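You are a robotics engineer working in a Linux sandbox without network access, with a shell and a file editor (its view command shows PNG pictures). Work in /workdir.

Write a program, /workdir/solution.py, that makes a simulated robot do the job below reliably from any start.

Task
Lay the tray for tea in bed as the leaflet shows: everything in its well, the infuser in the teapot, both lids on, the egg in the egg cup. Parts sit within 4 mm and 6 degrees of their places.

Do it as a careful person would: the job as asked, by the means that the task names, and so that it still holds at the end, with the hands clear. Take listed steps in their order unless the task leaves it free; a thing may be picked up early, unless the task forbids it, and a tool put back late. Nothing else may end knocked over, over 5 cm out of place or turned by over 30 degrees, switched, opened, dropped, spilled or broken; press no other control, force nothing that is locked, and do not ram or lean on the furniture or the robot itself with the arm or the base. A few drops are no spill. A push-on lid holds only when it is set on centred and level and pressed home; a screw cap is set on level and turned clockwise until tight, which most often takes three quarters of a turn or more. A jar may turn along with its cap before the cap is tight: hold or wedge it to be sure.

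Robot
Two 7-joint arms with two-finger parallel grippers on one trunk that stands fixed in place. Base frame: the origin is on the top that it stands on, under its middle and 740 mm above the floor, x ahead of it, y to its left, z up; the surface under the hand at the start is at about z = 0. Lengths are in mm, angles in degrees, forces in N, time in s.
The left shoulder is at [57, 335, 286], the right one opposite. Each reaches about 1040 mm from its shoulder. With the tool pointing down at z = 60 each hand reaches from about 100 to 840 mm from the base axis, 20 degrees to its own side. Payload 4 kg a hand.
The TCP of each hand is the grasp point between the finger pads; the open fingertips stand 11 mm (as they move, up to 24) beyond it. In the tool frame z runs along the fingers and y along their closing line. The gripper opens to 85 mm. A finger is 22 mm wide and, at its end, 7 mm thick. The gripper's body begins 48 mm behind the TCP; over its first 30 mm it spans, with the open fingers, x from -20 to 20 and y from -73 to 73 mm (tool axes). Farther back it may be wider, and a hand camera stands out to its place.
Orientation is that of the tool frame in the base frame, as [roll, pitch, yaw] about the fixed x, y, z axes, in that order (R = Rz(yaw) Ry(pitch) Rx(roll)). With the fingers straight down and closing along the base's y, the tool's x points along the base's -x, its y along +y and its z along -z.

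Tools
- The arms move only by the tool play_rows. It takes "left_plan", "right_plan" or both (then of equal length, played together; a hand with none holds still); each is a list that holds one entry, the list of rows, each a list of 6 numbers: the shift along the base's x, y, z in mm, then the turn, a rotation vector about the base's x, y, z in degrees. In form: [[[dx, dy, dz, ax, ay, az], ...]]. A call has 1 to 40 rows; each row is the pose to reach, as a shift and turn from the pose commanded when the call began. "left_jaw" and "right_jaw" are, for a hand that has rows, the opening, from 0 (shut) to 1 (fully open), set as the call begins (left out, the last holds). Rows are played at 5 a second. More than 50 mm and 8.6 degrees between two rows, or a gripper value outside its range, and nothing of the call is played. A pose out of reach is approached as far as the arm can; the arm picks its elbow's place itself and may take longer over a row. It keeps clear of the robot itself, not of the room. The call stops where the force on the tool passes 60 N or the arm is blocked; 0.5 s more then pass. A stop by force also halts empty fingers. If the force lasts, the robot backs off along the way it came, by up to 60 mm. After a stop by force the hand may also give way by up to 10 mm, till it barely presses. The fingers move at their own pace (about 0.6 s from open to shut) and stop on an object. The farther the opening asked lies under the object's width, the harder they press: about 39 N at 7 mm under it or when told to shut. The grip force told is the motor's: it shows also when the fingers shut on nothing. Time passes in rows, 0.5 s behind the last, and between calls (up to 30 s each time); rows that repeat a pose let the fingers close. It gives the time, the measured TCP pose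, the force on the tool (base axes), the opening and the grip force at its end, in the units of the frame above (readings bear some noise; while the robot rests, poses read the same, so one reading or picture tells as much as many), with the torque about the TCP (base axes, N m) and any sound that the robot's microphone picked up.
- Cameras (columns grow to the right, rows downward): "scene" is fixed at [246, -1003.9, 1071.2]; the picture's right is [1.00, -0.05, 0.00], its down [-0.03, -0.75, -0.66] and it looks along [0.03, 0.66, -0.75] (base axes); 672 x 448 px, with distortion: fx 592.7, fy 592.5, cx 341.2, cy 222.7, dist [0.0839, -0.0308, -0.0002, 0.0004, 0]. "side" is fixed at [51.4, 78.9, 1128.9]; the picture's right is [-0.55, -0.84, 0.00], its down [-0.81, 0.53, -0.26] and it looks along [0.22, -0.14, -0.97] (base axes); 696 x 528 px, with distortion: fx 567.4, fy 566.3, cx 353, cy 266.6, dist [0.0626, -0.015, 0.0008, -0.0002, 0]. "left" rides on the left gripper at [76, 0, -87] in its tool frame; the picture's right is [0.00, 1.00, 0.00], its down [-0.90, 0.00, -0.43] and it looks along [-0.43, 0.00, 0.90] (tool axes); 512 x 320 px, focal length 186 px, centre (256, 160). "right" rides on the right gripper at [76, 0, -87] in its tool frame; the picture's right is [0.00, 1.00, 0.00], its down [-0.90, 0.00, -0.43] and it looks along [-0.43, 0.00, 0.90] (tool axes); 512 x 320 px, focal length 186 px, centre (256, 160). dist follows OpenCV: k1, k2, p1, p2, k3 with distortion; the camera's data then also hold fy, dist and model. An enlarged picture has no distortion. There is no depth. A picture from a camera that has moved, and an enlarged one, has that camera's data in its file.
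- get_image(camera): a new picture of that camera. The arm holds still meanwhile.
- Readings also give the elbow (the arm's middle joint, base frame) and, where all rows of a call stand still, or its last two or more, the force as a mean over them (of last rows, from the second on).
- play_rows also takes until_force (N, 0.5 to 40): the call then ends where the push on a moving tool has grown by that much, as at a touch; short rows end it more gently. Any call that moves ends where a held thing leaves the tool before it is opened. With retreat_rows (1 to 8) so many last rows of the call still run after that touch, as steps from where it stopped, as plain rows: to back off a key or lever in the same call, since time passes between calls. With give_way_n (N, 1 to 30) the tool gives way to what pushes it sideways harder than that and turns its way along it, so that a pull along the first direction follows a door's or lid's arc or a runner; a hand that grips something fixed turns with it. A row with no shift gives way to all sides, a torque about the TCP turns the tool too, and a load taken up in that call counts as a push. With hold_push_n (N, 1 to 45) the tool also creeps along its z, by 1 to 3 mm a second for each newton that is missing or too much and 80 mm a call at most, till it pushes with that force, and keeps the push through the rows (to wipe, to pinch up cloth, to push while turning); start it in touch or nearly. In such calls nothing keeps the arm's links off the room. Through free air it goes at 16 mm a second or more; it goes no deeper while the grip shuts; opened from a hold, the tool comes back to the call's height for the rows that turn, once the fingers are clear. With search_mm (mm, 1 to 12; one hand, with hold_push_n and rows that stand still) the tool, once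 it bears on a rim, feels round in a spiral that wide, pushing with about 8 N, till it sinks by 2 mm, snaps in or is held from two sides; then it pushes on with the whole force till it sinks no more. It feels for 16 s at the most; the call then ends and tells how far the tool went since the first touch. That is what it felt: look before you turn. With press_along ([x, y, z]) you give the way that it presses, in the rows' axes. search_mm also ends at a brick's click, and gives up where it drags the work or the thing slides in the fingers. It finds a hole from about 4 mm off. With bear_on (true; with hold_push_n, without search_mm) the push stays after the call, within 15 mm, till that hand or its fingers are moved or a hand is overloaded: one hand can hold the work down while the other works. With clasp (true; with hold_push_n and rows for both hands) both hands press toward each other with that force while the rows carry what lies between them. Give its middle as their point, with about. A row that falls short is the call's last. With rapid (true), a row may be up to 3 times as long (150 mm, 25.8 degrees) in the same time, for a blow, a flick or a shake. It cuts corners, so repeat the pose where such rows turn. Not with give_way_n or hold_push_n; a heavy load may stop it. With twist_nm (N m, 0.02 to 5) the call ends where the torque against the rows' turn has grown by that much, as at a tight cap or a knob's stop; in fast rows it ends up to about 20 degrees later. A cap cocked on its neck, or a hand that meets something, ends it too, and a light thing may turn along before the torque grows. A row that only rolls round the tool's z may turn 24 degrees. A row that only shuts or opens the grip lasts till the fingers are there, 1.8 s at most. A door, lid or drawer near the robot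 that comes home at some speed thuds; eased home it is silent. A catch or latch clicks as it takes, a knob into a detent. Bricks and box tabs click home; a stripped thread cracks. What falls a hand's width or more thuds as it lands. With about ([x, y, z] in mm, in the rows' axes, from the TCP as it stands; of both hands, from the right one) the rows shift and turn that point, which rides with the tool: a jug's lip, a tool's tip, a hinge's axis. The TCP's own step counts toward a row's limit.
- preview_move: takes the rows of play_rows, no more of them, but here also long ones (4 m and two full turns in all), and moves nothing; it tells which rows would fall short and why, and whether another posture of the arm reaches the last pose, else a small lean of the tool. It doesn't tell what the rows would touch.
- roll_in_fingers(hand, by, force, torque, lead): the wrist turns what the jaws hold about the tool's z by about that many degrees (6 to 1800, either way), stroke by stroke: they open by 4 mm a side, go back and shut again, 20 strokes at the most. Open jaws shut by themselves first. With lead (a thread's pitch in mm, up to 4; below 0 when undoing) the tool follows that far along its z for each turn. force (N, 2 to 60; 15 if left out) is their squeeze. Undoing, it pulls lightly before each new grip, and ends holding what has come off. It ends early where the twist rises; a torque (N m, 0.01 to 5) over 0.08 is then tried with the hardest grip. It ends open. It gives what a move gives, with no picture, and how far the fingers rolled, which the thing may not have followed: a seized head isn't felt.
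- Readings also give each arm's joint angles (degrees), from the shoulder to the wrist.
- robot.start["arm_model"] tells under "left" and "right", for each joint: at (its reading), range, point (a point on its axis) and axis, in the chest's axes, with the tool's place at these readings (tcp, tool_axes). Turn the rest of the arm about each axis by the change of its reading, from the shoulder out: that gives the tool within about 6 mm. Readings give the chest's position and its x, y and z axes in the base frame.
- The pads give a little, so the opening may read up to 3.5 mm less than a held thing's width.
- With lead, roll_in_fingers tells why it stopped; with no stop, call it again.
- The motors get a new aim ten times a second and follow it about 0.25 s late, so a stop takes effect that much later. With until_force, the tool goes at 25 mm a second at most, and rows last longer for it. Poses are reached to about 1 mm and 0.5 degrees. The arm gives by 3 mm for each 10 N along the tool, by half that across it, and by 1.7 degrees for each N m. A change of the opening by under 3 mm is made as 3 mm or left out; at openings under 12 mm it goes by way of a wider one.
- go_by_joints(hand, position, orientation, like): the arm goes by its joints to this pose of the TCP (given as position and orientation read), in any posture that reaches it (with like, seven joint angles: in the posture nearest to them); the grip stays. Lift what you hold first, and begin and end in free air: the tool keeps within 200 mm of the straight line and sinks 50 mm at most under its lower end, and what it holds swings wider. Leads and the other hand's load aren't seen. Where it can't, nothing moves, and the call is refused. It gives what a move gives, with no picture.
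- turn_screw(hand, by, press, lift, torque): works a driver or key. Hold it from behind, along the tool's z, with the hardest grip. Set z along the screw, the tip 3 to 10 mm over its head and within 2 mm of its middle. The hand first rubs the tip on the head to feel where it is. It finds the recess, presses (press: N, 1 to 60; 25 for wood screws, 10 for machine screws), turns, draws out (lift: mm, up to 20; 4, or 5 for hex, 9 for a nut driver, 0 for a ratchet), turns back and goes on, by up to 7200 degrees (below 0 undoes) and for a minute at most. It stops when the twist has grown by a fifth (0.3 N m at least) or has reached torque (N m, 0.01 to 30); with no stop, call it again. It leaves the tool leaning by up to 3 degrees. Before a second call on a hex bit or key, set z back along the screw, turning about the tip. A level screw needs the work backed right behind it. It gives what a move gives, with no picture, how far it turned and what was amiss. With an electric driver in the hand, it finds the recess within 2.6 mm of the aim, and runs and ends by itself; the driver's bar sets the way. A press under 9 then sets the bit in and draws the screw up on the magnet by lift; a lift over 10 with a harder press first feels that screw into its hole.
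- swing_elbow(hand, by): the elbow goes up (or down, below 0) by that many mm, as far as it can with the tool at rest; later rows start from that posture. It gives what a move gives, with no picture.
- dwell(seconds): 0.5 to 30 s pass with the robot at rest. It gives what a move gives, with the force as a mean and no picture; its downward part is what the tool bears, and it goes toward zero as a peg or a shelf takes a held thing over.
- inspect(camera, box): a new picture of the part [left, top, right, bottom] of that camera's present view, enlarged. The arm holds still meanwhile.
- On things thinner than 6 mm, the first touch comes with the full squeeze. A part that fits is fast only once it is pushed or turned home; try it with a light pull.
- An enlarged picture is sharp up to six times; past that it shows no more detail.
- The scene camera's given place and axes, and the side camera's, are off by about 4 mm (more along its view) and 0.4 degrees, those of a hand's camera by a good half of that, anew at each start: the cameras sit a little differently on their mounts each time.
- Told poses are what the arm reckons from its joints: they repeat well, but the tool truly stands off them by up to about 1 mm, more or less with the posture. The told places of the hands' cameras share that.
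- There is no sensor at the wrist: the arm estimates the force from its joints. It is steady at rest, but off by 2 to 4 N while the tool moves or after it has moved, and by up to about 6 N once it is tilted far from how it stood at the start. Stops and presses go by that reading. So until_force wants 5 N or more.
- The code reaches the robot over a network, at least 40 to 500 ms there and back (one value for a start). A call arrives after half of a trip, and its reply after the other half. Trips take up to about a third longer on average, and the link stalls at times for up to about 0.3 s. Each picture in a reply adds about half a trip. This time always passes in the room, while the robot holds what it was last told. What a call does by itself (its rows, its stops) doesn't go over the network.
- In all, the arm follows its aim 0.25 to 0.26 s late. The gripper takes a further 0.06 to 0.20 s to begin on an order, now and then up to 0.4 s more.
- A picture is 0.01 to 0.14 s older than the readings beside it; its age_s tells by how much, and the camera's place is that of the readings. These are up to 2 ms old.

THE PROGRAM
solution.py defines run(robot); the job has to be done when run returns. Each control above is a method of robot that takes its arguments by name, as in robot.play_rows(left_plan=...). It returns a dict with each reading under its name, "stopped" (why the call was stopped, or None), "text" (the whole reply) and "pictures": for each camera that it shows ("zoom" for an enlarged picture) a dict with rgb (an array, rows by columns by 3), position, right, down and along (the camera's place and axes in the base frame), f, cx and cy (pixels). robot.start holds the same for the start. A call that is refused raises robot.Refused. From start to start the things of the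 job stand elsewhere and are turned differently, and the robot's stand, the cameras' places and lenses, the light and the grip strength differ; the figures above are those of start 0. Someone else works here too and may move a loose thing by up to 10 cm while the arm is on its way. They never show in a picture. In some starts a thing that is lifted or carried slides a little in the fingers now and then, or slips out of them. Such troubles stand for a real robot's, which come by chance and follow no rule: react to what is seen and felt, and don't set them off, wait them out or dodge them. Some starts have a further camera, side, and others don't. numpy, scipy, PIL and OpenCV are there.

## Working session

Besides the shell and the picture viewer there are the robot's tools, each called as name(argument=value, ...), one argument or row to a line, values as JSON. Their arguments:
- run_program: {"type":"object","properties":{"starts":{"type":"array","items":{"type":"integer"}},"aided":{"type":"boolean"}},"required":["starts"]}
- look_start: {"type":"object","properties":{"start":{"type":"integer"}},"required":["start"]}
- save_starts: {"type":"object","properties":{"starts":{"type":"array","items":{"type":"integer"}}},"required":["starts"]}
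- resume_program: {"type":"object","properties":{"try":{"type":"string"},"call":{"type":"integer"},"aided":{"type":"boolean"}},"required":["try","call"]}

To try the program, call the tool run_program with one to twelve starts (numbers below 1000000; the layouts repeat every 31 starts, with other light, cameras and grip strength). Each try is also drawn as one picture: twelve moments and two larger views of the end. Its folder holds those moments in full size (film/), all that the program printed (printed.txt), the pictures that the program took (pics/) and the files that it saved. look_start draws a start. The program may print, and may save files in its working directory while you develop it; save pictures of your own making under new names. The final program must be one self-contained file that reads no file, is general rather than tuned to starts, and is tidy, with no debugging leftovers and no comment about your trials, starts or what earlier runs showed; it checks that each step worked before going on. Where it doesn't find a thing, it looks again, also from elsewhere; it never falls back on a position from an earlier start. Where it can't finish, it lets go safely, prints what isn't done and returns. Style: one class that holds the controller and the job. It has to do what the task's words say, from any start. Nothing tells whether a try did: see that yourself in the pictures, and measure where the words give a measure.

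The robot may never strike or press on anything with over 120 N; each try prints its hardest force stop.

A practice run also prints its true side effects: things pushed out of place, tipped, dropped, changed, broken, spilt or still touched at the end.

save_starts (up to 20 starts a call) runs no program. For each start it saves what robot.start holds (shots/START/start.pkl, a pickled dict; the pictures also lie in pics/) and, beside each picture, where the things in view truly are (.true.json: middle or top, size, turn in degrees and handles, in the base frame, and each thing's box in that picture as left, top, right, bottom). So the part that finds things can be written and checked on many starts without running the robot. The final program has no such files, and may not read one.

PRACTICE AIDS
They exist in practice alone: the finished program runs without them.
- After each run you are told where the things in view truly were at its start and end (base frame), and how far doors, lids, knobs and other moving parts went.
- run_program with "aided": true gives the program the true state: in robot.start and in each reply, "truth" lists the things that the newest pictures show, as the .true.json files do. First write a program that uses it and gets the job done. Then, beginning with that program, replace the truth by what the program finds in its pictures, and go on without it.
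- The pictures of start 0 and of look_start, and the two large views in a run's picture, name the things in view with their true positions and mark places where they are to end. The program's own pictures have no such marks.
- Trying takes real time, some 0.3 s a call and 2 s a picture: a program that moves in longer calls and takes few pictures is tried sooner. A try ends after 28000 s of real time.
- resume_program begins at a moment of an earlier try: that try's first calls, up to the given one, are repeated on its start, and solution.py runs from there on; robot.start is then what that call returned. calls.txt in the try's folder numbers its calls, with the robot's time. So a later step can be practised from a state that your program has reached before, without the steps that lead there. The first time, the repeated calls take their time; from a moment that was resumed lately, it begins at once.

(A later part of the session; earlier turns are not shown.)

run_program(
  starts=[2001,2002,2003,2004,2005,2006,2007,2008,2009,2010],
)

```text
start 2001: the program ran to its end; ended at 531 s after 287 calls; force stops 0; side effects: none; picture: runs/034_start2001/film.png
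truly, at the start (base frame, mm): bamboo bed tray middle [313.0, 35.0, 18.0], turned -90.0 degrees; small green teapot middle [389.0, -245.0, 54.0], turned 12.0 degrees; yellow cup middle [390.0, 350.0, 42.0], turned 180.0 degrees; white milk jug middle [463.0, -443.0, 34.0], turned 105.0 degrees; white sugar pot middle [347.0, -417.0, 29.0], turned 41.0 degrees; blue egg cup middle [99.0, 459.0, 23.0], turned 92.0 degrees; red sand timer middle [308.0, 385.0, 47.0], turned 38.0 degrees; steel infuser middle [141.0, -228.0, 28.0], turned -61.0 degrees; green teapot lid middle [269.0, -403.0, 24.0], turned 99.0 degrees; white sugar lid middle [238.0, 285.0, 24.0], turned 180.0 degrees; boiled egg middle [363.0, 475.0, 27.0], turned 134.0 degrees; white egg board middle [318.0, 340.0, 10.0], turned -90.0 degrees; tea tray leaflet middle [593.0, 83.0, 133.0], turned -94.0 degrees; white china board middle [348.0, -289.0, 4.0], turned 12.0 degrees; succulent middle [670.0, 565.0, 53.0], turned -160.0 degrees
truly, at the end (base frame, mm): bamboo bed tray middle [313.0, 35.0, 18.0], turned -90.0 degrees; small green teapot middle [359.0, 98.0, 52.0], turned -89.0 degrees; yellow cup middle [275.0, -53.0, 40.0], turned -89.0 degrees; white milk jug middle [387.0, -33.0, 40.0], turned -89.0 degrees; white sugar pot middle [375.0, -100.0, 31.0], turned -90.0 degrees; blue egg cup middle [247.0, 65.0, 29.0], turned -13.0 degrees; red sand timer middle [246.0, 149.0, 45.0], turned 31.0 degrees; steel infuser middle [358.0, 98.0, 74.0], turned -17.0 degrees; green teapot lid middle [358.0, 98.0, 110.0], turned 175.0 degrees; white sugar lid middle [375.0, -100.0, 65.0], turned 135.0 degrees; boiled egg middle [247.0, 65.0, 53.0], turned 41.0 degrees; white egg board middle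 [318.0, 340.0, 10.0], turned -90.0 degrees; white china board middle [348.0, -289.0, 4.0], turned 12.0 degrees
The tray is laid.

start 2002: the program ran to its end; ended at 4437 s after 2204 calls; force stops 0; side effects: none; picture: runs/034_start2002/film.png
truly, at the start (base frame, mm): bamboo bed tray middle [313.0, -15.0, 18.0], turned -90.0 degrees; small green teapot middle [389.0, -277.0, 54.0], turned 12.0 degrees; yellow cup middle [390.0, 300.0, 42.0], turned 180.0 degrees; white milk jug middle [482.0, -502.0, 34.0], turned 124.0 degrees; white sugar pot middle [260.0, -491.0, 25.0], turned 41.0 degrees; blue egg cup middle [318.0, 230.0, 31.0], turned 180.0 degrees; red sand timer middle [288.0, 317.0, 47.0], turned 89.0 degrees; steel infuser middle [127.0, -171.0, 28.0], turned -142.0 degrees; green teapot lid middle [189.0, -294.0, 24.0], turned 166.0 degrees; white sugar lid middle [338.0, 407.0, 20.0], turned 92.0 degrees; boiled egg middle [204.0, 406.0, 27.0], turned 8.0 degrees; tea tray leaflet middle [582.0, 27.0, 133.0], turned -96.0 degrees; white china board middle [347.0, -320.0, 4.0], turned 12.0 degrees; white egg board middle [318.0, 290.0, 10.0], turned -90.0 degrees; succulent middle [670.0, 515.0, 53.0], turned -160.0 degrees
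truly, at the end (base frame, mm): bamboo bed tray middle [315.0, -19.0, 18.0], turned -90.0 degrees; small green teapot middle [380.0, -129.0, 69.0], turned 63.0 degrees; yellow cup middle [278.0, -105.0, 40.0], turned -74.0 degrees; white milk jug middle [280.0, 313.0, 42.0], turned 115.0 degrees; white sugar pot middle [318.0, 230.0, 33.0], turned 69.0 degrees; blue egg cup middle [251.0, 10.0, 29.0], turned 148.0 degrees; red sand timer middle [248.0, 95.0, 45.0], turned 31.0 degrees; steel infuser middle [127.0, -171.0, 28.0], turned -142.0 degrees; green teapot lid middle [189.0, -294.0, 24.0], turned 166.0 degrees; white sugar lid middle [338.0, 407.0, 20.0], turned 92.0 degrees; boiled egg middle [250.0, 11.0, 53.0], turned -101.0 degrees; white egg board middle [318.0, 290.0, 10.0], turned -90.0 degrees; white china board middle [347.0, -320.0, 4.0], turned 12.0 degrees
lay(teapot): the right arm was stopped: stopped in row 10 (right hand): the held thing left the tool; the commanded pose is now the measured one
lay(teapot): it wasn't found
lay(sugar pot): no grasp takes it to its place
lay(milk jug): no grasp takes it to its place
lay(timer): it stands otherwise than planned
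lay(egg): the egg isn't where it was
lay(teapot): it wasn't found
lay(sugar pot): the sugar pot isn't where it was
lay(milk jug): the left arm was stopped: stopped in row 5 (left hand): the held thing left the tool; the commanded pose is now the measured one
lay(milk jug): no grasp takes it to its place
lay(teapot): it wasn't found
lay(sugar pot): no grasp takes it to its place
lay(milk jug): no grasp takes it to its place
lay(teapot): it wasn't found
lay(sugar pot): no grasp takes it to its place
lay(milk jug): no grasp takes it to its place
Not done, or not seen to be: teapot, infuser, teapot lid, sugar pot, milk jug, sugar lid, cup

start 2003: the program ran to its end; ended at 541 s after 326 calls; force stops 0; side effects: none; picture: runs/034_start2003/film.png
truly, at the start (base frame, mm): bamboo bed tray middle [313.0, -15.0, 18.0], turned -90.0 degrees; small green teapot middle [389.0, -277.0, 54.0], turned 12.0 degrees; yellow cup middle [413.0, 279.0, 42.0], turned -11.0 degrees; white milk jug middle [621.0, -398.0, 34.0], turned 56.0 degrees; white sugar pot middle [356.0, -486.0, 25.0], turned 170.0 degrees; blue egg cup middle [320.0, 237.0, 31.0], turned 177.0 degrees; red sand timer middle [314.0, 310.0, 47.0], turned -98.0 degrees; steel infuser middle [489.0, -481.0, 28.0], turned -89.0 degrees; green teapot lid middle [242.0, -436.0, 24.0], turned -143.0 degrees; white sugar lid middle [292.0, 377.0, 24.0], turned -4.0 degrees; boiled egg middle [377.0, 424.0, 27.0], turned 54.0 degrees; tea tray leaflet middle [613.0, -32.0, 133.0], turned -92.0 degrees; white egg board middle [324.0, 297.0, 10.0], turned -93.0 degrees; white china board middle [347.0, -320.0, 4.0], turned 12.0 degrees; succulent middle [670.0, 515.0, 53.0], turned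 -160.0 degrees
truly, at the end (base frame, mm): bamboo bed tray middle [313.0, -15.0, 18.0], turned -90.0 degrees; small green teapot middle [359.0, 47.0, 52.0], turned -90.0 degrees; yellow cup middle [276.0, -103.0, 40.0], turned -90.0 degrees; white milk jug middle [387.0, -83.0, 40.0], turned -90.0 degrees; white sugar pot middle [376.0, -151.0, 31.0], turned -90.0 degrees; blue egg cup middle [247.0, 15.0, 29.0], turned 132.0 degrees; red sand timer middle [248.0, 100.0, 45.0], turned -90.0 degrees; steel infuser middle [360.0, 45.0, 74.0], turned -18.0 degrees; green teapot lid middle [360.0, 46.0, 110.0], turned -53.0 degrees; white sugar lid middle [375.0, -151.0, 65.0], turned -34.0 degrees; boiled egg middle [247.0, 14.0, 53.0], turned -152.0 degrees; white egg board middle [324.0, 297.0, 10.0], turned -93.0 degrees; white china board middle [347.0, -320.0, 4.0], turned 12.0 degrees
lay(egg): the egg isn't where it was
The tray is laid.

start 2004: the program ran to its end; ended at 535 s after 338 calls; force stops 0; side effects: none; picture: runs/034_start2004/film.png
truly, at the start (base frame, mm): bamboo bed tray middle [334.0, -12.0, 18.0], turned -87.0 degrees; small green teapot middle [395.0, -307.0, 54.0], turned 13.0 degrees; yellow cup middle [390.0, 300.0, 42.0], turned 180.0 degrees; white milk jug middle [348.0, -501.0, 34.0], turned 146.0 degrees; white sugar pot middle [453.0, -458.0, 29.0], turned 103.0 degrees; blue egg cup middle [505.0, 269.0, 23.0], turned -97.0 degrees; red sand timer middle [288.0, 295.0, 47.0], turned 180.0 degrees; steel infuser middle [130.0, -131.0, 28.0], turned -106.0 degrees; green teapot lid middle [195.0, -468.0, 16.0], turned -44.0 degrees; white sugar lid middle [436.0, 420.0, 16.0], turned -140.0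 degrees; boiled egg middle [226.0, 453.0, 19.0], turned 149.0 degrees; tea tray leaflet middle [601.0, 0.0, 133.0], turned -88.0 degrees; white china board middle [354.0, -352.0, 4.0], turned 13.0 degrees; white egg board middle [318.0, 290.0, 10.0], turned -90.0 degrees; succulent middle [670.0, 515.0, 53.0], turned -160.0 degrees
truly, at the end (base frame, mm): bamboo bed tray middle [334.0, -12.0, 18.0], turned -87.0 degrees; small green teapot middle [377.0, 52.0, 52.0], turned -86.0 degrees; yellow cup middle [302.0, -102.0, 40.0], turned -86.0 degrees; white milk jug middle [413.0, -76.0, 40.0], turned -87.0 degrees; white sugar pot middle [405.0, -144.0, 31.0], turned -88.0 degrees; blue egg cup middle [266.0, 15.0, 29.0], turned -152.0 degrees; red sand timer middle [262.0, 98.0, 45.0], turned 154.0 degrees; steel infuser middle [376.0, 53.0, 74.0], turned -72.0 degrees; green teapot lid middle [377.0, 52.0, 110.0], turned 64.0 degrees; white sugar lid middle [404.0, -144.0, 65.0], turned 148.0 degrees; boiled egg middle [267.0, 14.0, 53.0], turned 79.0 degrees; white egg board middle [318.0, 290.0, 10.0], turned -90.0 degrees; white china board middle [354.0, -352.0, 4.0], turned 13.0 degrees
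lay(egg): the fingers didn't close on it as they should
The tray is laid.

start 2005: the program ran to its end; ended at 433 s after 284 calls; force stops 0; side effects: none; picture: runs/034_start2005/film.png
truly, at the start (base frame, mm): bamboo bed tray middle [313.0, -15.0, 18.0], turned -90.0 degrees; small green teapot middle [384.0, -361.0, 54.0], turned 4.0 degrees; yellow cup middle [390.0, 300.0, 42.0], turned 180.0 degrees; white milk jug middle [649.0, -286.0, 34.0], turned -39.0 degrees; white sugar pot middle [411.0, -475.0, 31.0], turned -138.0 degrees; blue egg cup middle [318.0, 230.0, 31.0], turned 180.0 degrees; red sand timer middle [288.0, 295.0, 47.0], turned 180.0 degrees; steel infuser middle [225.0, -302.0, 36.0], turned -48.0 degrees; green teapot lid middle [146.0, -151.0, 16.0], turned 1.0 degrees; white sugar lid middle [189.0, 472.0, 16.0], turned -83.0 degrees; boiled egg middle [127.0, 254.0, 27.0], turned -174.0 degrees; white egg board middle [318.0, 290.0, 10.0], turned -90.0 degrees; tea tray leaflet middle [586.0, 20.0, 133.0], turned -86.0 degrees; succulent middle [670.0, 515.0, 53.0], turned -160.0 degrees; white china board middle [384.0, -368.0, 4.0], turned 8.0 degrees
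truly, at the end (base frame, mm): bamboo bed tray middle [313.0, -15.0, 18.0], turned -90.0 degrees; small green teapot middle [360.0, 48.0, 52.0], turned -90.0 degrees; yellow cup middle [275.0, -103.0, 40.0], turned -90.0 degrees; white milk jug middle [388.0, -82.0, 40.0], turned -90.0 degrees; white sugar pot middle [375.0, -150.0, 31.0], turned -90.0 degrees; blue egg cup middle [247.0, 15.0, 29.0], turned 135.0 degrees; red sand timer middle [247.0, 100.0, 45.0], turned 149.0 degrees; steel infuser middle [358.0, 48.0, 74.0], turned -17.0 degrees; green teapot lid middle [358.0, 47.0, 110.0], turned 31.0 degrees; white sugar lid middle [375.0, -150.0, 65.0], turned -142.0 degrees; boiled egg middle [247.0, 13.0, 53.0], turned -180.0 degrees; white egg board middle [318.0, 290.0, 10.0], turned -90.0 degrees; white china board middle [384.0, -368.0, 4.0], turned 8.0 degrees
The tray is laid.

start 2006: the program ran to its end; ended at 559 s after 279 calls; force stops 0; side effects: none; picture: runs/034_start2006/film.png
truly, at the start (base frame, mm): bamboo bed tray middle [326.0, 38.0, 18.0], turned -89.0 degrees; small green teapot middle [389.0, -227.0, 54.0], turned 12.0 degrees; yellow cup middle [406.0, 358.0, 42.0], turned 179.0 degrees; white milk jug middle [470.0, -413.0, 34.0], turned -176.0 degrees; white sugar pot middle [593.0, -255.0, 25.0], turned -78.0 degrees; blue egg cup middle [304.0, 429.0, 31.0], turned 134.0 degrees; red sand timer middle [307.0, 309.0, 47.0], turned -47.0 degrees; steel infuser middle [209.0, -233.0, 36.0], turned 141.0 degrees; green teapot lid middle [272.0, -381.0, 24.0], turned 61.0 degrees; white sugar lid middle [225.0, 338.0, 24.0], turned 88.0 degrees; boiled egg middle [402.0, 470.0, 27.0], turned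 -42.0 degrees; tea tray leaflet middle [602.0, 40.0, 133.0], turned -90.0 degrees; white egg board middle [334.0, 349.0, 10.0], turned -91.0 degrees; white china board middle [347.0, -270.0, 4.0], turned 12.0 degrees; succulent middle [670.0, 565.0, 53.0], turned -160.0 degrees
truly, at the end (base frame, mm): bamboo bed tray middle [326.0, 38.0, 18.0], turned -89.0 degrees; small green teapot middle [370.0, 100.0, 52.0], turned -88.0 degrees; yellow cup middle [290.0, -50.0, 40.0], turned -89.0 degrees; white milk jug middle [402.0, -28.0, 40.0], turned -89.0 degrees; white sugar pot middle [391.0, -95.0, 31.0], turned -89.0 degrees; blue egg cup middle [259.0, 67.0, 29.0], turned 75.0 degrees; red sand timer middle [257.0, 152.0, 45.0], turned -89.0 degrees; steel infuser middle [371.0, 101.0, 74.0], turned 173.0 degrees; green teapot lid middle [370.0, 100.0, 110.0], turned 123.0 degrees; white sugar lid middle [391.0, -96.0, 65.0], turned 15.0 degrees; boiled egg middle [260.0, 67.0, 53.0], turned -134.0 degrees; white egg board middle [334.0, 349.0, 10.0], turned -91.0 degrees
The tray is laid.

start 2007: the program ran to its end; ended at 491 s after 294 calls; force stops 0; side effects: none; picture: runs/034_start2007/film.png
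truly, at the start (base frame, mm): bamboo bed tray middle [313.0, -15.0, 18.0], turned -90.0 degrees; small green teapot middle [389.0, -277.0, 54.0], turned 12.0 degrees; yellow cup middle [390.0, 300.0, 42.0], turned 180.0 degrees; white milk jug middle [270.0, -429.0, 42.0], turned 39.0 degrees; white sugar pot middle [610.0, -282.0, 25.0], turned -169.0 degrees; blue egg cup middle [318.0, 230.0, 31.0], turned 180.0 degrees; red sand timer middle [288.0, 295.0, 47.0], turned 180.0 degrees; steel infuser middle [168.0, -297.0, 33.0], turned 71.0 degrees; green teapot lid middle [126.0, -198.0, 16.0], turned 175.0 degrees; white sugar lid middle [187.0, 278.0, 22.0], turned 67.0 degrees; boiled egg middle [300.0, 420.0, 19.0], turned 112.0 degrees; tea tray leaflet middle [595.0, -15.0, 133.0], turned -90.0 degrees; white egg board middle [318.0, 290.0, 10.0], turned -90.0 degrees; white china board middle [347.0, -320.0, 4.0], turned 12.0 degrees; succulent middle [670.0, 515.0, 53.0], turned -160.0 degrees
truly, at the end (base frame, mm): bamboo bed tray middle [313.0, -15.0, 18.0], turned -90.0 degrees; small green teapot middle [359.0, 47.0, 52.0], turned -90.0 degrees; yellow cup middle [276.0, -104.0, 40.0], turned -90.0 degrees; white milk jug middle [388.0, -84.0, 40.0], turned -89.0 degrees; white sugar pot middle [376.0, -151.0, 31.0], turned -89.0 degrees; blue egg cup middle [247.0, 15.0, 29.0], turned 135.0 degrees; red sand timer middle [248.0, 99.0, 45.0], turned 149.0 degrees; steel infuser middle [357.0, 46.0, 73.0], turned 114.0 degrees; green teapot lid middle [358.0, 46.0, 109.0], turned -140.0 degrees; white sugar lid middle [375.0, -151.0, 65.0], turned 5.0 degrees; boiled egg middle [248.0, 14.0, 53.0], turned 105.0 degrees; white egg board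 middle [318.0, 290.0, 10.0], turned -90.0 degrees; white china board middle [347.0, -320.0, 4.0], turned 12.0 degrees
The tray is laid.

start 2008: the program ran to its end; ended at 464 s after 287 calls; force stops 0; side effects: none; picture: runs/034_start2008/film.png
truly, at the start (base frame, mm): bamboo bed tray middle [316.0, -63.0, 18.0], turned -91.0 degrees; small green teapot middle [396.0, -341.0, 54.0], turned 14.0 degrees; yellow cup middle [390.0, 250.0, 42.0], turned 180.0 degrees; white milk jug middle [586.0, -312.0, 34.0], turned 26.0 degrees; white sugar pot middle [357.0, -448.0, 33.0], turned 14.0 degrees; blue egg cup middle [318.0, 180.0, 31.0], turned 180.0 degrees; red sand timer middle [288.0, 245.0, 47.0], turned 180.0 degrees; steel infuser middle [473.0, -530.0, 28.0], turned 27.0 degrees; green teapot lid middle [242.0, -499.0, 24.0], turned 26.0 degrees; white sugar lid middle [238.0, 185.0, 24.0], turned 180.0 degrees; boiled egg middle [263.0, 337.0, 35.0], turned -29.0 degrees; tea tray leaflet middle [583.0, -24.0, 133.0], turned -94.0 degrees; white china board middle [357.0, -386.0, 4.0], turned 14.0 degrees; white egg board middle [318.0, 240.0, 10.0], turned -90.0 degrees
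truly, at the end (base frame, mm): bamboo bed tray middle [316.0, -63.0, 18.0], turned -91.0 degrees; small green teapot middle [364.0, 0.0, 52.0], turned -91.0 degrees; yellow cup middle [278.0, -151.0, 40.0], turned -91.0 degrees; white milk jug middle [390.0, -132.0, 40.0], turned -90.0 degrees; white sugar pot middle [376.0, -199.0, 31.0], turned -91.0 degrees; blue egg cup middle [252.0, -32.0, 29.0], turned 149.0 degrees; red sand timer middle [253.0, 53.0, 45.0], turned 150.0 degrees; steel infuser middle [363.0, -1.0, 74.0], turned 101.0 degrees; green teapot lid middle [362.0, -2.0, 110.0], turned 115.0 degrees; white sugar lid middle [377.0, -199.0, 65.0], turned 134.0 degrees; boiled egg middle [250.0, -33.0, 53.0], turned -137.0 degrees; white egg board middle [318.0, 240.0, 10.0], turned -90.0 degrees; white china board middle [357.0, -386.0, 4.0], turned 14.0 degrees
The tray is laid.

start 2009: the program ran to its end; ended at 509 s after 326 calls; force stops 0; side effects: none; picture: runs/034_start2009/film.png
truly, at the start (base frame, mm): bamboo bed tray middle [313.0, 35.0, 18.0], turned -90.0 degrees; small green teapot middle [392.0, -258.0, 54.0], turned 10.0 degrees; yellow cup middle [390.0, 350.0, 42.0], turned 180.0 degrees; white milk jug middle [619.0, -263.0, 34.0], turned -116.0 degrees; white sugar pot middle [227.0, -268.0, 33.0], turned 104.0 degrees; blue egg cup middle [318.0, 280.0, 31.0], turned 180.0 degrees; red sand timer middle [288.0, 345.0, 47.0], turned 180.0 degrees; steel infuser middle [215.0, -438.0, 33.0], turned -18.0 degrees; green teapot lid middle [332.0, -462.0, 16.0], turned -93.0 degrees; white sugar lid middle [238.0, 285.0, 24.0], turned 180.0 degrees; boiled egg middle [321.0, 500.0, 19.0],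 turned -1.0 degrees; tea tray leaflet middle [587.0, 37.0, 133.0], turned -91.0 degrees; white china board middle [349.0, -300.0, 4.0], turned 10.0 degrees; white egg board middle [318.0, 340.0, 10.0], turned -90.0 degrees; succulent middle [670.0, 565.0, 53.0], turned -160.0 degrees
truly, at the end (base frame, mm): bamboo bed tray middle [313.0, 35.0, 18.0], turned -90.0 degrees; small green teapot middle [359.0, 98.0, 52.0], turned -89.0 degrees; yellow cup middle [275.0, -52.0, 40.0], turned -90.0 degrees; white milk jug middle [388.0, -32.0, 40.0], turned -90.0 degrees; white sugar pot middle [376.0, -100.0, 31.0], turned -91.0 degrees; blue egg cup middle [249.0, 66.0, 29.0], turned 135.0 degrees; red sand timer middle [247.0, 150.0, 45.0], turned 150.0 degrees; steel infuser middle [361.0, 98.0, 74.0], turned 100.0 degrees; green teapot lid middle [360.0, 98.0, 110.0], turned -3.0 degrees; white sugar lid middle [375.0, -100.0, 65.0], turned 165.0 degrees; boiled egg middle [249.0, 65.0, 53.0], turned 83.0 degrees; white egg board middle [318.0, 340.0, 10.0], turned -90.0 degrees; white china board middle [349.0, -300.0, 4.0], turned 10.0 degrees
The tray is laid.

start 2010: the program ran to its end; ended at 461 s after 308 calls; force stops 0; side effects: none; picture: runs/034_start2010/film.png
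truly, at the start (base frame, mm): bamboo bed tray middle [313.0, -65.0, 18.0], turned -90.0 degrees; small green teapot middle [388.0, -327.0, 54.0], turned 12.0 degrees; yellow cup middle [390.0, 250.0, 42.0], turned 180.0 degrees; white milk jug middle [471.0, -407.0, 42.0], turned -78.0 degrees; white sugar pot middle [490.0, -518.0, 25.0], turned -141.0 degrees; blue egg cup middle [391.0, 364.0, 23.0], turned 168.0 degrees; red sand timer middle [281.0, 276.0, 47.0], turned -115.0 degrees; steel infuser middle [198.0, -374.0, 36.0], turned -56.0 degrees; green teapot lid middle [342.0, -558.0, 16.0], turned 107.0 degrees; white sugar lid middle [238.0, 185.0, 24.0], turned 180.0 degrees; boiled egg middle [192.0, 378.0, 27.0], turned -95.0 degrees; tea tray leaflet middle [590.0, -15.0, 133.0], turned -83.0 degrees; white egg board middle [318.0, 240.0, 10.0], turned -90.0 degrees; white china board middle [347.0, -370.0, 4.0], turned 12.0 degrees
truly, at the end (base frame, mm): bamboo bed tray middle [313.0, -65.0, 18.0], turned -90.0 degrees; small green teapot middle [360.0, -3.0, 52.0], turned -90.0 degrees; yellow cup middle [275.0, -153.0, 40.0], turned -90.0 degrees; white milk jug middle [389.0, -133.0, 40.0], turned -89.0 degrees; white sugar pot middle [375.0, -200.0, 31.0], turned -91.0 degrees; blue egg cup middle [247.0, -35.0, 29.0], turned 108.0 degrees; red sand timer middle [248.0, 50.0, 45.0], turned 150.0 degrees; steel infuser middle [362.0, -2.0, 74.0], turned 3.0 degrees; green teapot lid middle [362.0, -3.0, 110.0], turned -163.0 degrees; white sugar lid middle [375.0, -200.0, 65.0], turned 135.0 degrees; boiled egg middle [245.0, -35.0, 53.0], turned 179.0 degrees; white egg board middle [318.0, 240.0, 10.0], turned -90.0 degrees; white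 china board middle [347.0, -370.0, 4.0], turned 12.0 degrees
The tray is laid.
```

View /workdir/runs/034_start2002/film.png

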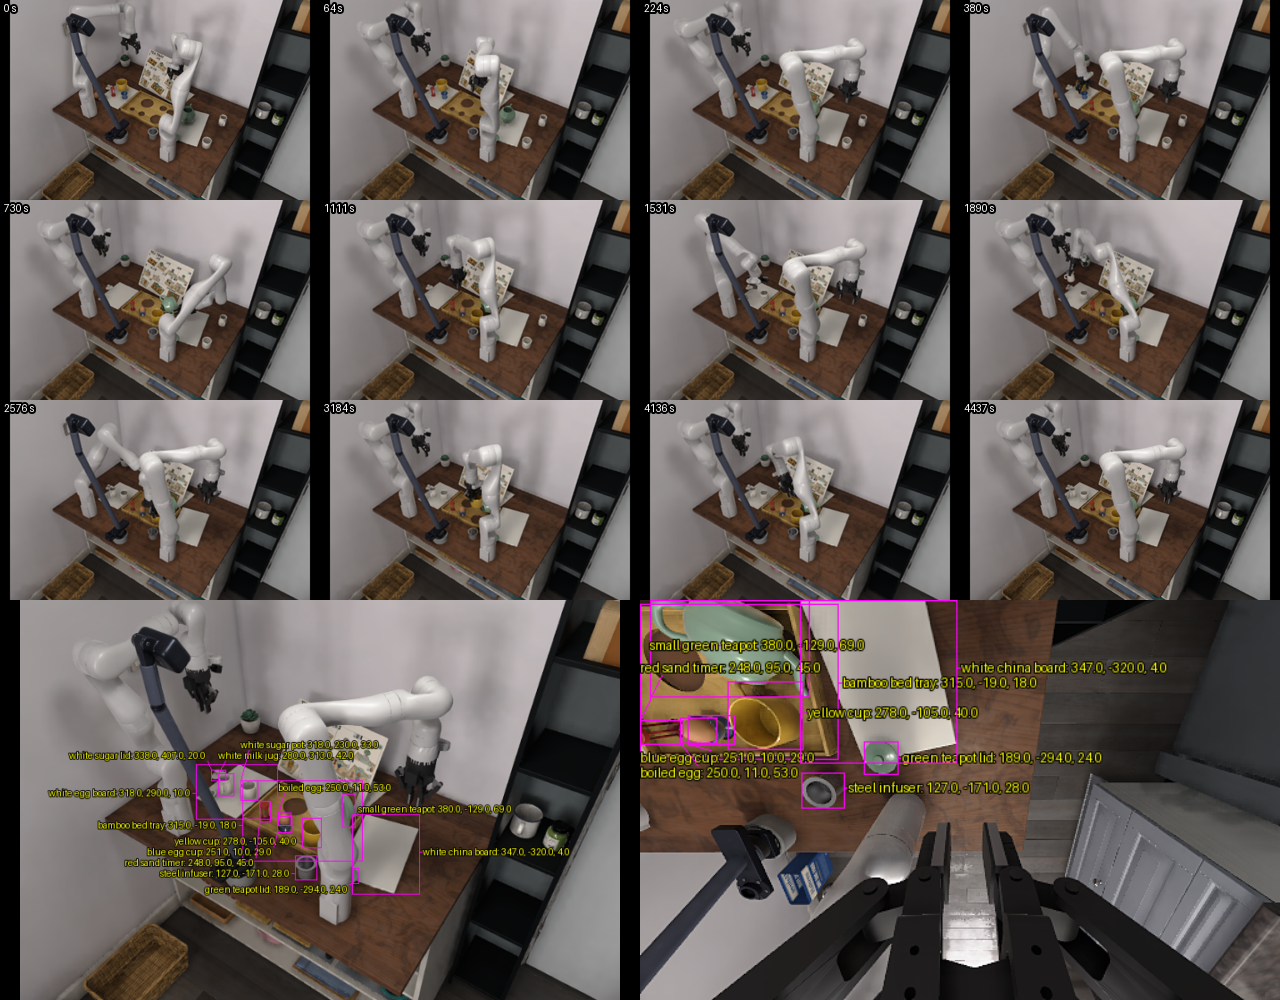

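```bash
cd /workdir && ls runs/034_start2002 runs/034_start2002/film && head -70 runs/034_start2002/calls.txt | cut -c1-260; ls runs/034_start2002/pics | wc -l; wc -l src/*.py
```

```text
runs/034_start2002:
calls.txt
film
film.png
pics
printed.txt
solution.py

runs/034_start2002/film:
00_0s.png
01_64s.png
02_224s.png
03_380s.png
04_730s.png
05_1111s.png
06_1531s.png
07_1890s.png
08_2576s.png
09_3184s.png
10_4136s.png
11_4437s.png
1 2.1 s play_rows
2 4.5 s play_rows
3 10.9 s go_by_joints
4 15.4 s play_rows
5 16.9 s play_rows
6 17.3 s inspect
7 19.1 s play_rows
8 19.5 s inspect
9 22.3 s play_rows
10 22.6 s inspect
11 25.8 s play_rows
12 26.1 s inspect
13 29.5 s play_rows
14 29.9 s inspect
15 32.7 s play_rows
16 33.0 s inspect
17 43.3 s go_by_joints
18 43.7 s inspect
19 50.9 s go_by_joints
20 52.4 s play_rows
21 52.7 s inspect
22 55.5 s play_rows
23 55.9 s inspect
24 57.9 s play_rows
25 58.2 s inspect
26 60.6 s play_rows
27 60.9 s inspect
28 64.5 s play_rows
29 64.8 s inspect
30 67.6 s go_by_joints
31 68.0 s inspect
32 77.9 s go_by_joints
33 78.2 s inspect
34 103.0 s play_rows
35 106.0 s play_rows
36 106.4 s inspect
37 106.9 s inspect
38 109.2 s play_rows
39 111.2 s play_rows
40 111.6 s inspect
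41 114.8 s play_rows
42 115.1 s inspect
43 116.6 s play_rows
44 116.9 s inspect
45 118.7 s play_rows
46 121.5 s play_rows
47 122.6 s play_rows
48 123.8 s play_rows
49 126.0 s go_by_joints
50 126.3 s inspect
51 128.0 s play_rows
52 128.3 s inspect
53 131.3 s play_rows
54 131.6 s inspect
55 147.2 s go_by_joints
56 150.0 s play_rows
57 150.4 s inspect
58 155.0 s play_rows
59 155.3 s inspect
60 157.5 s play_rows
61 157.8 s inspect
62 169.5 s go_by_joints
63 169.9 s inspect
64 174.5 s play_rows
65 174.8 s inspect
66 177.4 s play_rows
67 181.4 s play_rows
68 181.7 s inspect
69 184.4 s play_rows
70 184.8 s inspect
1814
   116 src/a_geometry.py
   143 src/b_arm.py
   137 src/c_shapes.py
   160 src/d_things.py
   138 src/e_vision.py
   318 src/f_finding.py
   907 src/h_class.py
  1919 total
```

```bash
cd /workdir && ls runs/034_start2002/pics | head -90 | tr '\n' ' '; echo; sed -n 1,460p src/h_class.py
```

```text
000_left.json 000_left.png 000_right.json 000_right.png 000_scene.json 000_scene.png 000_side.json 000_side.png 008_zoom.json 008_zoom.png 010_zoom.json 010_zoom.png 013_zoom.json 013_zoom.png 015_zoom.json 015_zoom.png 018_zoom.json 018_zoom.png 020_zoom.json 020_zoom.png 023_zoom.json 023_zoom.png 027_zoom.json 027_zoom.png 029_zoom.json 029_zoom.png 032_zoom.json 032_zoom.png 034_zoom.json 034_zoom.png 037_zoom.json 037_zoom.png 039_zoom.json 039_zoom.png 042_zoom.json 042_zoom.png 046_zoom.json 046_zoom.png 047_zoom.json 047_zoom.png 051_zoom.json 051_zoom.png 053_zoom.json 053_zoom.png 056_zoom.json 056_zoom.png 063_zoom.json 063_zoom.png 066_zoom.json 066_zoom.png 068_zoom.json 068_zoom.png 072_zoom.json 072_zoom.png 075_zoom.json 075_zoom.png 077_zoom.json 077_zoom.png 080_zoom.json 080_zoom.png 082_zoom.json 082_zoom.png 086_zoom.json 086_zoom.png 088_zoom.json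 088_zoom.png 091_zoom.json 091_zoom.png 093_zoom.json 093_zoom.png 097_zoom.json 097_zoom.png 099_zoom.json 099_zoom.png 1000_zoom.json 1000_zoom.png 1006_zoom.json 1006_zoom.png 1008_zoom.json 1008_zoom.png 1011_zoom.json 1011_zoom.png 1012_zoom.json 1012_zoom.png 1015_zoom.json 1015_zoom.png 1017_zoom.json 1017_zoom.png 101_zoom.json 101_zoom.png 
# ----------------------------------------------------------------- the job

TILE = (104, 0, 408, 190)
CAMERA_TWISTS, CAMERA_LEANS = (0, -40, 40, -80, 80, -130, 130, 180), (0, -15, -30, -45, 20, 40, 60)
HOVER_HEIGHT, CARRY_HEIGHTS = 140, (55, 85, 120, 160, 200)
RELEASE, STEPS, ROUNDS = 12, 12, 3
TOLERANCES, TOLERANCES_AGAIN = (2.9, 3.5, 4, 3), (3.8, 4.5, 5, 4.5)  # aside, in height, tilted, turned
PARKS = {"left": frame((260, 330, 400), tool_rotation(0)), "right": frame((240, -460, 400), tool_rotation(0))}
WAYPOINTS = {hand: [PARKS[hand]] + [frame((x, sign * y, z), tool_rotation(0))
                                    for z, x, y in product((330, 450), (450, 300), (50, 250))]
             for hand, sign in zip(HANDS, (1, -1))}
SURVEYS = [  # x, y, z, side, lean
    {"left": [(200, 330, 330, 0, -10), (350, 300, 330, 0, 0), (530, 300, 330, 0, 0), (500, 60, 330, 0, 0),
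              (200, 60, 330, 0, -10), (330, -50, 260, 0, 0), (290, -50, 260, 180, 0)],
     "right": [(190, -460, 330, 0, -10), (350, -430, 330, 0, 0), (530, -430, 330, 0, 0), (530, -200, 330, 0, 0),
               (200, -170, 330, 0, -10), (330, -50, 260, 0, 0), (290, -50, 260, 180, 0)]},
    {"left": [(250, 400, 330, 45, -10), (480, 260, 330, -90, 10), (300, 230, 330, -90, 10), (400, 150, 330, 90, 10),
              (200, 130, 330, -45, -10)],
     "right": [(220, -560, 330, -45, -10), (480, -400, 330, 90, 10), (280, -400, 330, 90, 10),
               (400, -250, 330, -90, 10), (200, -190, 330, 45, -10)]}]


def backed(tool, z):
    """The tool, drawn back from a grasp along the faces of its fingers till it is at this height."""
    way = UP - tool[:3, 1] * tool[2, 1]
    return shifted(tool, way / way[2] * (z - tool[2, 3]))


def hovering(tool):
    """The pose above a grasp in which the fingers clear all parts."""
    return backed(tool, max(tool[2, 3] + 55, HOVER_HEIGHT))


def gates(arm, tool):
    """High poses to leave a tool pose by, or to come to it by."""
    inward = unit((arm.shoulder - tool[:3, 3]) * (1, 1, 0))
    higher = [shifted(at_height(tool, z), inward * pull) for z, pull in (
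        (210, 0), (215, 90), (220, -70), (290, 0), (295, 130), (370, 0)) if z > tool[2, 3] + 15]
    return [tool] * int(tool[2, 3] >= 195) + higher


def raised_postures(arm, angles):
    """Poses, with their joint angles, that lie round a posture and have the tool higher up."""
    draws = angles + np.random.default_rng(0).normal(0, 1, (300, 7)) * np.linspace(8, 35, 300)[:, None]
    stops = [(forward(arm, like)[2], like) for like in draws if np.all(leeway(arm, like) > JOINT_MARGINS)]
    return [(pose, like) for pose, like in stops if pose[2, 3] > forward(arm, angles)[2][2, 3] + 50]


class TeaTray:
    """Holds the controller, what is known of the room, and the job.

    A step that goes wrong raises RuntimeError, after which the part is looked
    for again and the step is tried anew.
    """

    def __init__(self, robot):
        self.robot = robot
        self.readings, self.tools, self.things = {}, {}, {}
        self.load = None
        self.note(robot.start)
        self.arms = {hand: arm_model(robot.start, hand) for hand in HANDS}
        self.mounts = {hand: np.eye(4) for hand in HANDS}
        self.balances = {hand: np.zeros(3) for hand in HANDS}
        self.resting = {hand: self.body(hand) for hand in HANDS}
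        self.parked = set()
        _, y, _, radius = np.vstack(list(self.resting.values())).T
        self.bounds = Record(far=680, left=max(435, max(y + radius) + 10), right=min(-565, min(y - radius) - 10))
        self.fixtures = MAST
        self.lost, self.unsure, self.laid, self.given_up = set(), set(), set(), set()
        self.refuted, self.cleared, self.stations, self.grasps = [], [], [], []

    # -- controller

    def note(self, reply):
        self.readings.update(reply)
        for hand in HANDS:
            if hand + "_position" in reply:
                rotation = Rotation.from_euler("xyz", reply[hand + "_orientation"], degrees=True)
                self.tools[hand] = frame(reply[hand + "_position"], rotation.as_matrix())
        if self.load:
            self.things[self.load.name] = self.tools[self.load.hand] @ inverse(self.load.grip)
        return reply.get("stopped")

    def angles(self, hand):
        return np.array(self.readings[hand + "_joint angles"], float)

    def width(self, hand):
        return int(np.clip(round(self.readings[hand + "_gripper_width"]), 0, OPEN))

    def play(self, hand, path, **options):
        """Moves the tool through these poses; returns why it was stopped, if it was."""
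        start = self.tools[hand]
        while path:
            rows = [step_between(start, pose) for pose in path[:40]]
            count = next((index + 1 for index, row in enumerate(rows) if norm(row[3:]) > 160), len(rows))
            plan = {hand + "_plan": [[row.tolist() for row in rows[:count]]]}
            if stopped := self.note(self.robot.play_rows(**plan, **options)):
                return stopped
            start, path = path[count - 1], path[count:]
        return None

    def move(self, hand, path):
        """Moves the tool through poses in free air."""
        if stopped := self.play(hand, path):
            raise RuntimeError(f"the {hand} arm was stopped: {stopped}")
        if path and norm(path[-1][:3, 3] - self.tools[hand][:3, 3]) > 6:
            raise RuntimeError(f"the {hand} arm fell short")

    def set_jaw(self, hand, width):
        self.play(hand, [self.tools[hand]], **{hand + "_jaw": min(width / OPEN, 1.0)})

    def swing_to(self, hand, tool, angles):
        orientation = Rotation.from_matrix(tool[:3, :3]).as_euler("xyz", degrees=True)
        if stopped := self.note(self.robot.go_by_joints(
                hand=hand, position=tool[:3, 3].tolist(), orientation=orientation.tolist(), like=angles.tolist())):
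            raise RuntimeError(f"the {hand} arm was stopped: {stopped}")

    def lens(self, hand, tool):
        """The whole view, without a picture, of a hand's camera at a tool pose."""
        shot = self.robot.start["pictures"][hand]
        return Record(camera=tool @ HAND_CAMERA @ self.mounts[hand], f=shot["f"],
                      centre=np.array([shot["cx"], shot["cy"]]))

    def view(self, hand, shot):
        axes = Rotation.from_matrix(np.transpose([shot["right"], shot["down"], shot["along"]])).as_matrix()
        told = frame(shot["position"], axes)
        tool = told @ inverse(HAND_CAMERA)
        fingers = placed(tool, hand_balls(self.width(hand)))
        robot = np.vstack([fingers[fingers[:, 3] < 23] + (0, 0, 0, 1.2), self.arms[hand].pillar,
                           *arm_balls(self.arms[hand], self.angles(hand)), self.body(other(hand)), self.fixtures])
        return Record(hand=hand, tool=tool, image=np.float32(shot["rgb"]), told=told, camera=told @ self.mounts[hand],
                      f=shot["f"], centre=np.array([shot["cx"], shot["cy"]]) - 0.5,
                      robot=robot[norm(robot[:, :3] - told[:3, 3]) > robot[:, 3] + 10], balance=self.balances[hand])

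    def picture(self, hand, point=None, radius=None):
        """A view of all that shows above the fingers, or enlarged round a point."""
        window = TILE
        if point is not None:
            lens = self.lens(hand, self.tools[hand])
            pixel, depth = project(lens, point)
            half = np.clip(1.1 * radius * lens.f / depth / lens.centre[1], 1 / 6, 1) * lens.centre
            pixel = np.clip(pixel, half, 2 * lens.centre - half)
            window = np.r_[pixel - half, pixel + half]
        reply = self.robot.inspect(camera=hand, box=[int(round(edge)) for edge in window])
        view = self.view(hand, reply["pictures"]["zoom"])
        self.tools[hand] = view.tool
        self.note({})
        return view

    # -- keeping clear

    def body(self, hand):
        """Balls that cover a whole arm as it stands."""
        arm = self.arms[hand]
        return np.vstack([arm.pillar, *arm_balls(arm, self.angles(hand)),
                          placed(self.tools[hand], hand_balls(self.width(hand)))])

    def others(self, *names):
        return [(SHAPES[name], pose) for name, pose in self.things.items() if name not in names]

    def room_gap(self, balls, ignore=()):
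        """How far each ball lies from the top, the walls, the shelf, the pillars and the things."""
        (x, y, z, radius), bounds = balls.T, self.bounds
        flat = np.min([z, bounds.far - x, bounds.left - y, np.maximum(y - bounds.right, bounds.far - 400 - x)], axis=0)
        return np.min([flat - radius, gap(balls, self.fixtures)]
                      + [distance(solid, pose, balls) for solid, pose in self.others(*ignore)], axis=0)

    def hand_gaps(self, tools, width, ignore=()):
        """For each tool pose, how far the hand keeps from the room."""
        balls = np.vstack([placed(tool, hand_balls(width)) for tool in tools])
        pillars = np.vstack([arm.pillar for arm in self.arms.values()])
        return np.minimum(self.room_gap(balls, ignore), gap(balls, pillars)).reshape(len(tools), -1).min(axis=1)

    def track_gap(self, hand, track, width, ignore=()):
        """How far an arm and its hand keep from everything along a track of joint angles."""
        arm, hands, links, nearest = self.arms[hand], [], [], np.inf
        for angles in track:
            upper, fore = arm_balls(arm, angles)
            hands.append(placed(forward(arm, angles)[2], hand_balls(width)))
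            links += [upper[2:], fore]
            nearest = min(nearest, gap(hands[-1], np.vstack([arm.pillar, upper])).min())
        balls = np.vstack(hands + links)
        return min(nearest, self.room_gap(balls, ignore).min(), gap(balls, self.resting[other(hand)]).min())

    def load_gap(self, name, poses, ignore=()):
        """How far a part keeps from the room at these poses."""
        balls = np.vstack([placed(pose, SHAPES[name].skin) for pose in poses])
        pillars = np.vstack([arm.pillar for arm in self.arms.values()])
        return min(self.room_gap(balls, (name, *ignore)).min(), gap(balls, pillars).min())

    def clear_end(self, hand, angles, path, width, margin, ignore=()):
        """The joint angles at the end of a path, if the arm can follow it and keep clear."""
        track = follow(self.arms[hand], angles, path)
        return track[-1] if track and self.track_gap(hand, track, width, ignore) > margin else None

    def clear_swing(self, hand, start, end, margin):
        """Whether the arm can go by its joints from one posture straight to another."""
        track = np.linspace(start, end, int(np.abs(end - start).max() / 6) + 2)
        line = np.array([forward(self.arms[hand], angles)[2][:3, 3] for angles in track])
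        stray = norm(line[:, None] - np.linspace(line[0], line[-1], 30)).min(axis=1).max()
        return (stray < 180 and line[:, 2].min() > min(line[[0, -1], 2]) - 40
                and self.track_gap(hand, track, self.width(hand)) > margin)

    def swings(self, hand, exits, stops, entries, margin):
        """The fewest stops, each a pose and its joint angles, that lead from an exit to an entry; or None."""
        routes = [[leave] for leave in exits]
        while routes:
            whole = [route + [enter] for route, enter in product(routes, entries)]
            for route in sorted(whole, key=lambda each: each[0][0][2, 3] + each[-1][0][2, 3]):
                if self.clear_swing(hand, route[-2][1], route[-1][1], margin):
                    return route
            onward = [next((route + [stop] for route in routes
                            if self.clear_swing(hand, route[-1][1], stop[1], margin)), None) for stop in stops]
            routes, stops = list(filter(None, onward)), [stop for stop, route in zip(stops, onward) if not route]
        return None

    def travel(self, hand, target, tight=False):
        """Takes the empty hand to a pose, elbow up; returns False if there is no clear way.

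        With tight, it makes do with less room and may go by its joints from low down.
        """
        arm, width, tool, angles = self.arms[hand], self.width(hand), self.tools[hand], self.angles(hand)
        wanted = posture(arm, target)
        if wanted is None or self.track_gap(hand, [wanted], width) < (4 if tight else 8):
            return False
        margin = min(3.5 if tight else 12, self.track_gap(hand, [angles], width) - 1.5)
        end = self.clear_end(hand, angles, straight(tool, target, 25), width, margin) if margin > 5 else None
        if end is not None and norm(forward(arm, end)[0][3] - forward(arm, wanted)[0][3]) < 45 \
                and np.abs(end - wanted).max() < 50:
            self.take_turn(hand)
            self.move(hand, straight(tool, target))
            return True
        exits = [(gate, end) for gate in gates(arm, tool)
                 if (end := self.clear_end(hand, angles, straight(tool, gate, 25), width, margin)) is not None]
        entries = [(gate, start) for gate in gates(arm, target) if (start := posture(arm, gate)) is not None
                   and self.clear_end(hand, start, straight(gate, target, 25), width, 3.5 if tight else 7) is not None]
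        stops = [(pose, like) for pose in WAYPOINTS[hand] if (like := posture(arm, pose)) is not None]
        stops += raised_postures(arm, angles) if tight else []
        route = entries and self.swings(hand, exits + [(tool, angles)] * tight, stops, entries, margin)
        if route:
            self.take_turn(hand)
            if route[0][0] is not tool:
                self.move(hand, straight(tool, route[0][0]))
            for stop, like in route[1:]:
                self.swing_to(hand, stop, like)
            if route[-1][0] is not target:
                self.move(hand, straight(self.tools[hand], target))
        return bool(route)

    def take_turn(self, hand):
        """Only one arm at a time is away from its parking place."""
        if hand in self.parked:
            self.park(other(hand))
            self.parked.remove(hand)

    def park(self, hand):
        if hand not in self.parked:
            if not (self.travel(hand, PARKS[hand]) or self.travel(hand, PARKS[hand], tight=True)):
                raise RuntimeError(f"the {hand} arm has no clear way back")
            self.resting[hand] = self.body(hand)
            self.parked.add(hand)

    def clear_arms(self):
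        """Raises both hands, draws them away from the walls and parks them."""
        for hand in HANDS:
            arm, angles, tool = self.arms[hand], self.angles(hand), self.tools[hand]
            raised, untwist = at_height(tool, 340), turn(-0.3 * angles[6] * forward(arm, angles)[1][6])
            inward = frame((tool[0, 3], np.clip(tool[1, 3], -380, 230), 340), untwist @ tool[:3, :3])
            path = straight(tool, raised) + straight(raised, inward)
            while path and not follow(arm, angles, path):
                path.pop()
            self.move(hand, path)
            self.resting[hand] = self.body(hand)
        for hand in HANDS:
            self.park(hand)

    # -- looking

    def look_from(self, point, sides, incline, reach, others):
        """Takes a camera to where it sees a point from one of these azimuths; returns its hand, or None."""
        options = []
        for side in sides:
            eye = point + reach * (heading(side) * np.sin(np.radians(incline)) + UP * np.cos(np.radians(incline)))
            if any(behind(solid, to_own(pose, point[None]), to_own(pose, eye), 8)[0] for solid, pose in others):
                continue
            for hand, twist, lean in product(HANDS, CAMERA_TWISTS, CAMERA_LEANS):
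                rotation = tool_rotation(side + twist, lean)
                tool = frame(eye - rotation @ HAND_CAMERA[:3, 3], rotation)
                column, row = project(self.lens(hand, tool), point)[0]
                if abs(column - 256) > 130 or not 55 < row < 150 or (angles := posture(self.arms[hand], tool)) is None:
                    continue
                effort = np.abs(angles - self.angles(hand))[[1, 3, 4, 5, 6]].max() + 50 * (hand in self.parked)
                effort += (norm(point - self.arms[hand].shoulder) / 50) ** 2 + 0.3 * abs(angles[6])
                options.append((effort + 0.2 * abs(column - 256) + 0.5 * abs(lean), hand, tool, angles, eye))
        for _, hand, tool, angles, eye in sorted(options, key=lambda option: option[0])[:60]:
            arm = self.arms[hand]
            robot = np.vstack([arm.pillar, *arm_balls(arm, angles), self.resting[other(hand)], MAST])
            if not behind_balls(point[None], eye, robot + (0, 0, 0, 12))[0] and self.travel(hand, tool):
                return hand
        return None

    def survey_views(self, stations):
        views = []
        for hand in HANDS:
            for x, y, z, side, lean in stations[hand]:
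                if self.travel(hand, frame((x, y, z), tool_rotation(side, lean))):
                    views.append(self.picture(hand))
        return views

    def survey(self):
        """Finds the tray, calibrates both hand cameras on it, and finds all else."""
        first_views = [self.view(hand, self.robot.start["pictures"][hand]) for hand in HANDS]
        self.clear_arms()
        views = []
        for stations in SURVEYS:
            views += self.survey_views(stations)
            tray = find_tray(views)
            if tray.score > 0.2:
                break
        else:
            raise RuntimeError("the tray wasn't found")
        errors = mount_errors(tray.pose, views)
        self.things["tray"], self.mounts = errors.tray, errors.mounts
        for view in views + first_views:
            view.camera = view.told @ self.mounts[view.hand]
        for hand in HANDS:
            self.balances[hand][:] = deck_chroma(errors.tray, [view for view in views if view.hand == hand])
        table, leaflet = find_table_and_leaflet(errors.tray, views + first_views)
        (far, left), right = table + TABLE_SIZE / 2, table[1] - TABLE_SIZE[1] / 2
        self.bounds = Record(far=far, left=left, right=right)
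        self.fixtures = np.vstack([MAST, (far - 65, left - 70, 55, 75)])
        for view in views:
            view.robot = np.vstack([view.robot, self.fixtures[-1]])
        self.things["leaflet"] = leaflet.pose
        self.spot(LOOKS, views)

    def spot(self, names, views, around=None, fallen=False):
        """Searches the views for these parts, all over the table or round a point; tells if all are there."""
        area = self.bounds.far - TABLE_SIZE[0], self.bounds.right, self.bounds.far, self.bounds.left
        if around is not None:
            area = np.r_[np.maximum(area[:2], around[:2] - 190), np.minimum(area[2:], around[:2] + 190)]
        known = {name: pose for name, pose in self.things.items() if name not in names and name not in self.lost}
        found = find_parts(names, views, area, known, self.refuted, fallen)
        self.things.update(found)
        self.lost -= set(found)
        self.laid -= set(found)
        self.unsure |= set(found)
        for name, pose in found.items():
            if name != "egg" and tilt(pose) < 30:
                self.observe(name, nearest_views(views, middle_of(name, pose)), 5, scope=ANY_TURN)
        return len(found) == len(names)

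    def views_round(self, point, reach, radius=None):
        """Views of a point from above and three sides: wide ones, or of this radius."""
        views = []
        for first in (180, 60, -60):
            if hand := self.look_from(point, first + np.array([0, -25, 25, -50, 50]), 22, reach, []):
                views.append(self.picture(hand, *(point, radius) if radius else ()))
        return views

    def search(self, name):
        """Looks for a part that isn't where it was: round its last place, then all over."""
        if name in self.things:
            last, others = self.things[name], self.others(name, *self.lost)
            below = on_level(name, last, support(name, last, others))
            views = self.views_round(middle_of(name, below), 380)
            seats = [self.seat(name)] * self.in_place(PARTS[name].host)
            for guess in [last, below] + seats:
                seen = measure(name, guess, views, others, 16, 2 * np.array(LOOSE))
                if seen.merit > PLAIN + 0.1:
                    self.things[name] = seen.pose
                    self.lost.remove(name)
                    self.laid.discard(name)
                    self.unsure.add(name)
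                    return True
            if self.spot([name], views, last[:3, 3], fallen=True):
                return True
        views = []
        for stations in SURVEYS[::-1]:
            views += self.survey_views(stations)
            if self.spot([name], views, fallen=True):
                return True
        return False

    def find_tray_again(self):
        """Finds the tray where it has been moved to; what was on it is taken to have gone along."""
        last, riders = self.things["tray"], list(filter(self.in_place, PARTS))
        views = self.views_round(last[:3, 3], 420)
        tray = max(fit(SHAPES["tray"], last, views, self.others("tray"), 12, (6, 6, .5, .1, .1, 3)), find_tray(views),
                   key=lambda seen: seen.score)
        if tray.score < 0.2:
            raise RuntimeError("the tray wasn't found")
        for name in ["tray"] + riders:
            self.things[name] = tray.pose @ inverse(last) @ self.things[name]
        self.lost.remove("tray")

    def observe(self, name, views, reach=10, spread=LOOSE, scope=SLIGHT_TURN):
        """Measures a part anew near its last pose; returns whether it is there, or None if it is hidden."""
        others = self.others(name, *self.lost)
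        if name == "egg" and not far_apart(views):  # how it leans shows only from two sides
            spread = np.r_[spread[:3], .3, .3, 4]
        seen = measure(name, self.things[name], views, others, reach, spread)
        if seen.count < 28:
            return None
        if seen.merit < SEEN and (seen.score < PLAIN or (name == "egg" and (seen.score < 0.55 or seen.colour < 0.05))):
            return False
        self.things[name], sure = with_turn(name, seen.pose, views, others, scope)
        if sure:
            self.unsure.discard(name)
        if self.load and self.load.name == name:
            self.load.grip = inverse(self.things[name]) @ self.tools[self.load.hand]
        elif name in PARTS and self.sits(name, self.things[name]):
            self.laid.add(name)
        else:
            self.laid.discard(name)
        return True

    def close_up(self, hand, name):
        return self.picture(hand, middle_of(name, self.things[name]), SHAPES[name].size + 8)

    def confirm(self, name, views, reach=10, spread=LOOSE, scope=SLIGHT_TURN):
        if self.observe(name, views, reach, spread, scope) is False:
            self.miss(name)
            raise RuntimeError(f"the {name} isn't where it was")

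    def miss(self, name):
        self.lost.add(name)
        self.refuted.append((name, self.things[name]))

    def study(self, name):
        """Looks at a part from close by, side after side, till its turn is known."""
        spec, pose, views = PARTS[name], self.things[name], []
        apart = [(solid, at) for solid, at in self.others(name) if norm((at - pose)[:2, 3]) > 12]
        first = 180 if spec.mark is None else azimuth(pose[:, 0]) + spec.mark
        for side, incline, reach in product(first + np.array([0, 110, -110, 180, 55, -55]), (45, 30), (240, 330)):
            middle = middle_of(name, self.things[name])
            if any(abs(wrapped(azimuth(view.camera[:3, 3] - middle) - side)) < 35 for view in views):
                continue
            if hand := self.look_from(middle, side + np.array([0, -15, 15, -30, 30]), incline, reach, apart):
                views.append(self.close_up(hand, name))
                self.confirm(name, views, scope=ANY_TURN)
                if name not in self.unsure:
                    return
        if len(views) < 2:
            raise RuntimeError("it can't be seen well enough")
        self.unsure.discard(name)

    def watch(self, view, *known):
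        """Finds again whatever a wide view shows to have left its place."""
        for name in set(self.things) & set(LOOKS) - set(known) - self.lost:
            pose, others = self.things[name], self.others(name)
            edges = gather(SHAPES[name], pose, [view], others, 6, "body")
            whole = len(outline(SHAPES[name], to_own(pose, view.camera[:3, 3]), "body"))
            if edges and len(edges.place) > 0.7 * whole and nearest_edges(edges, np.zeros(6), 2)[0].mean() < 0.3:
                self.lost.add(name)
                self.spot([name], [view], pose[:3, 3])

    # -- planning

    def well_under(self, name):
```

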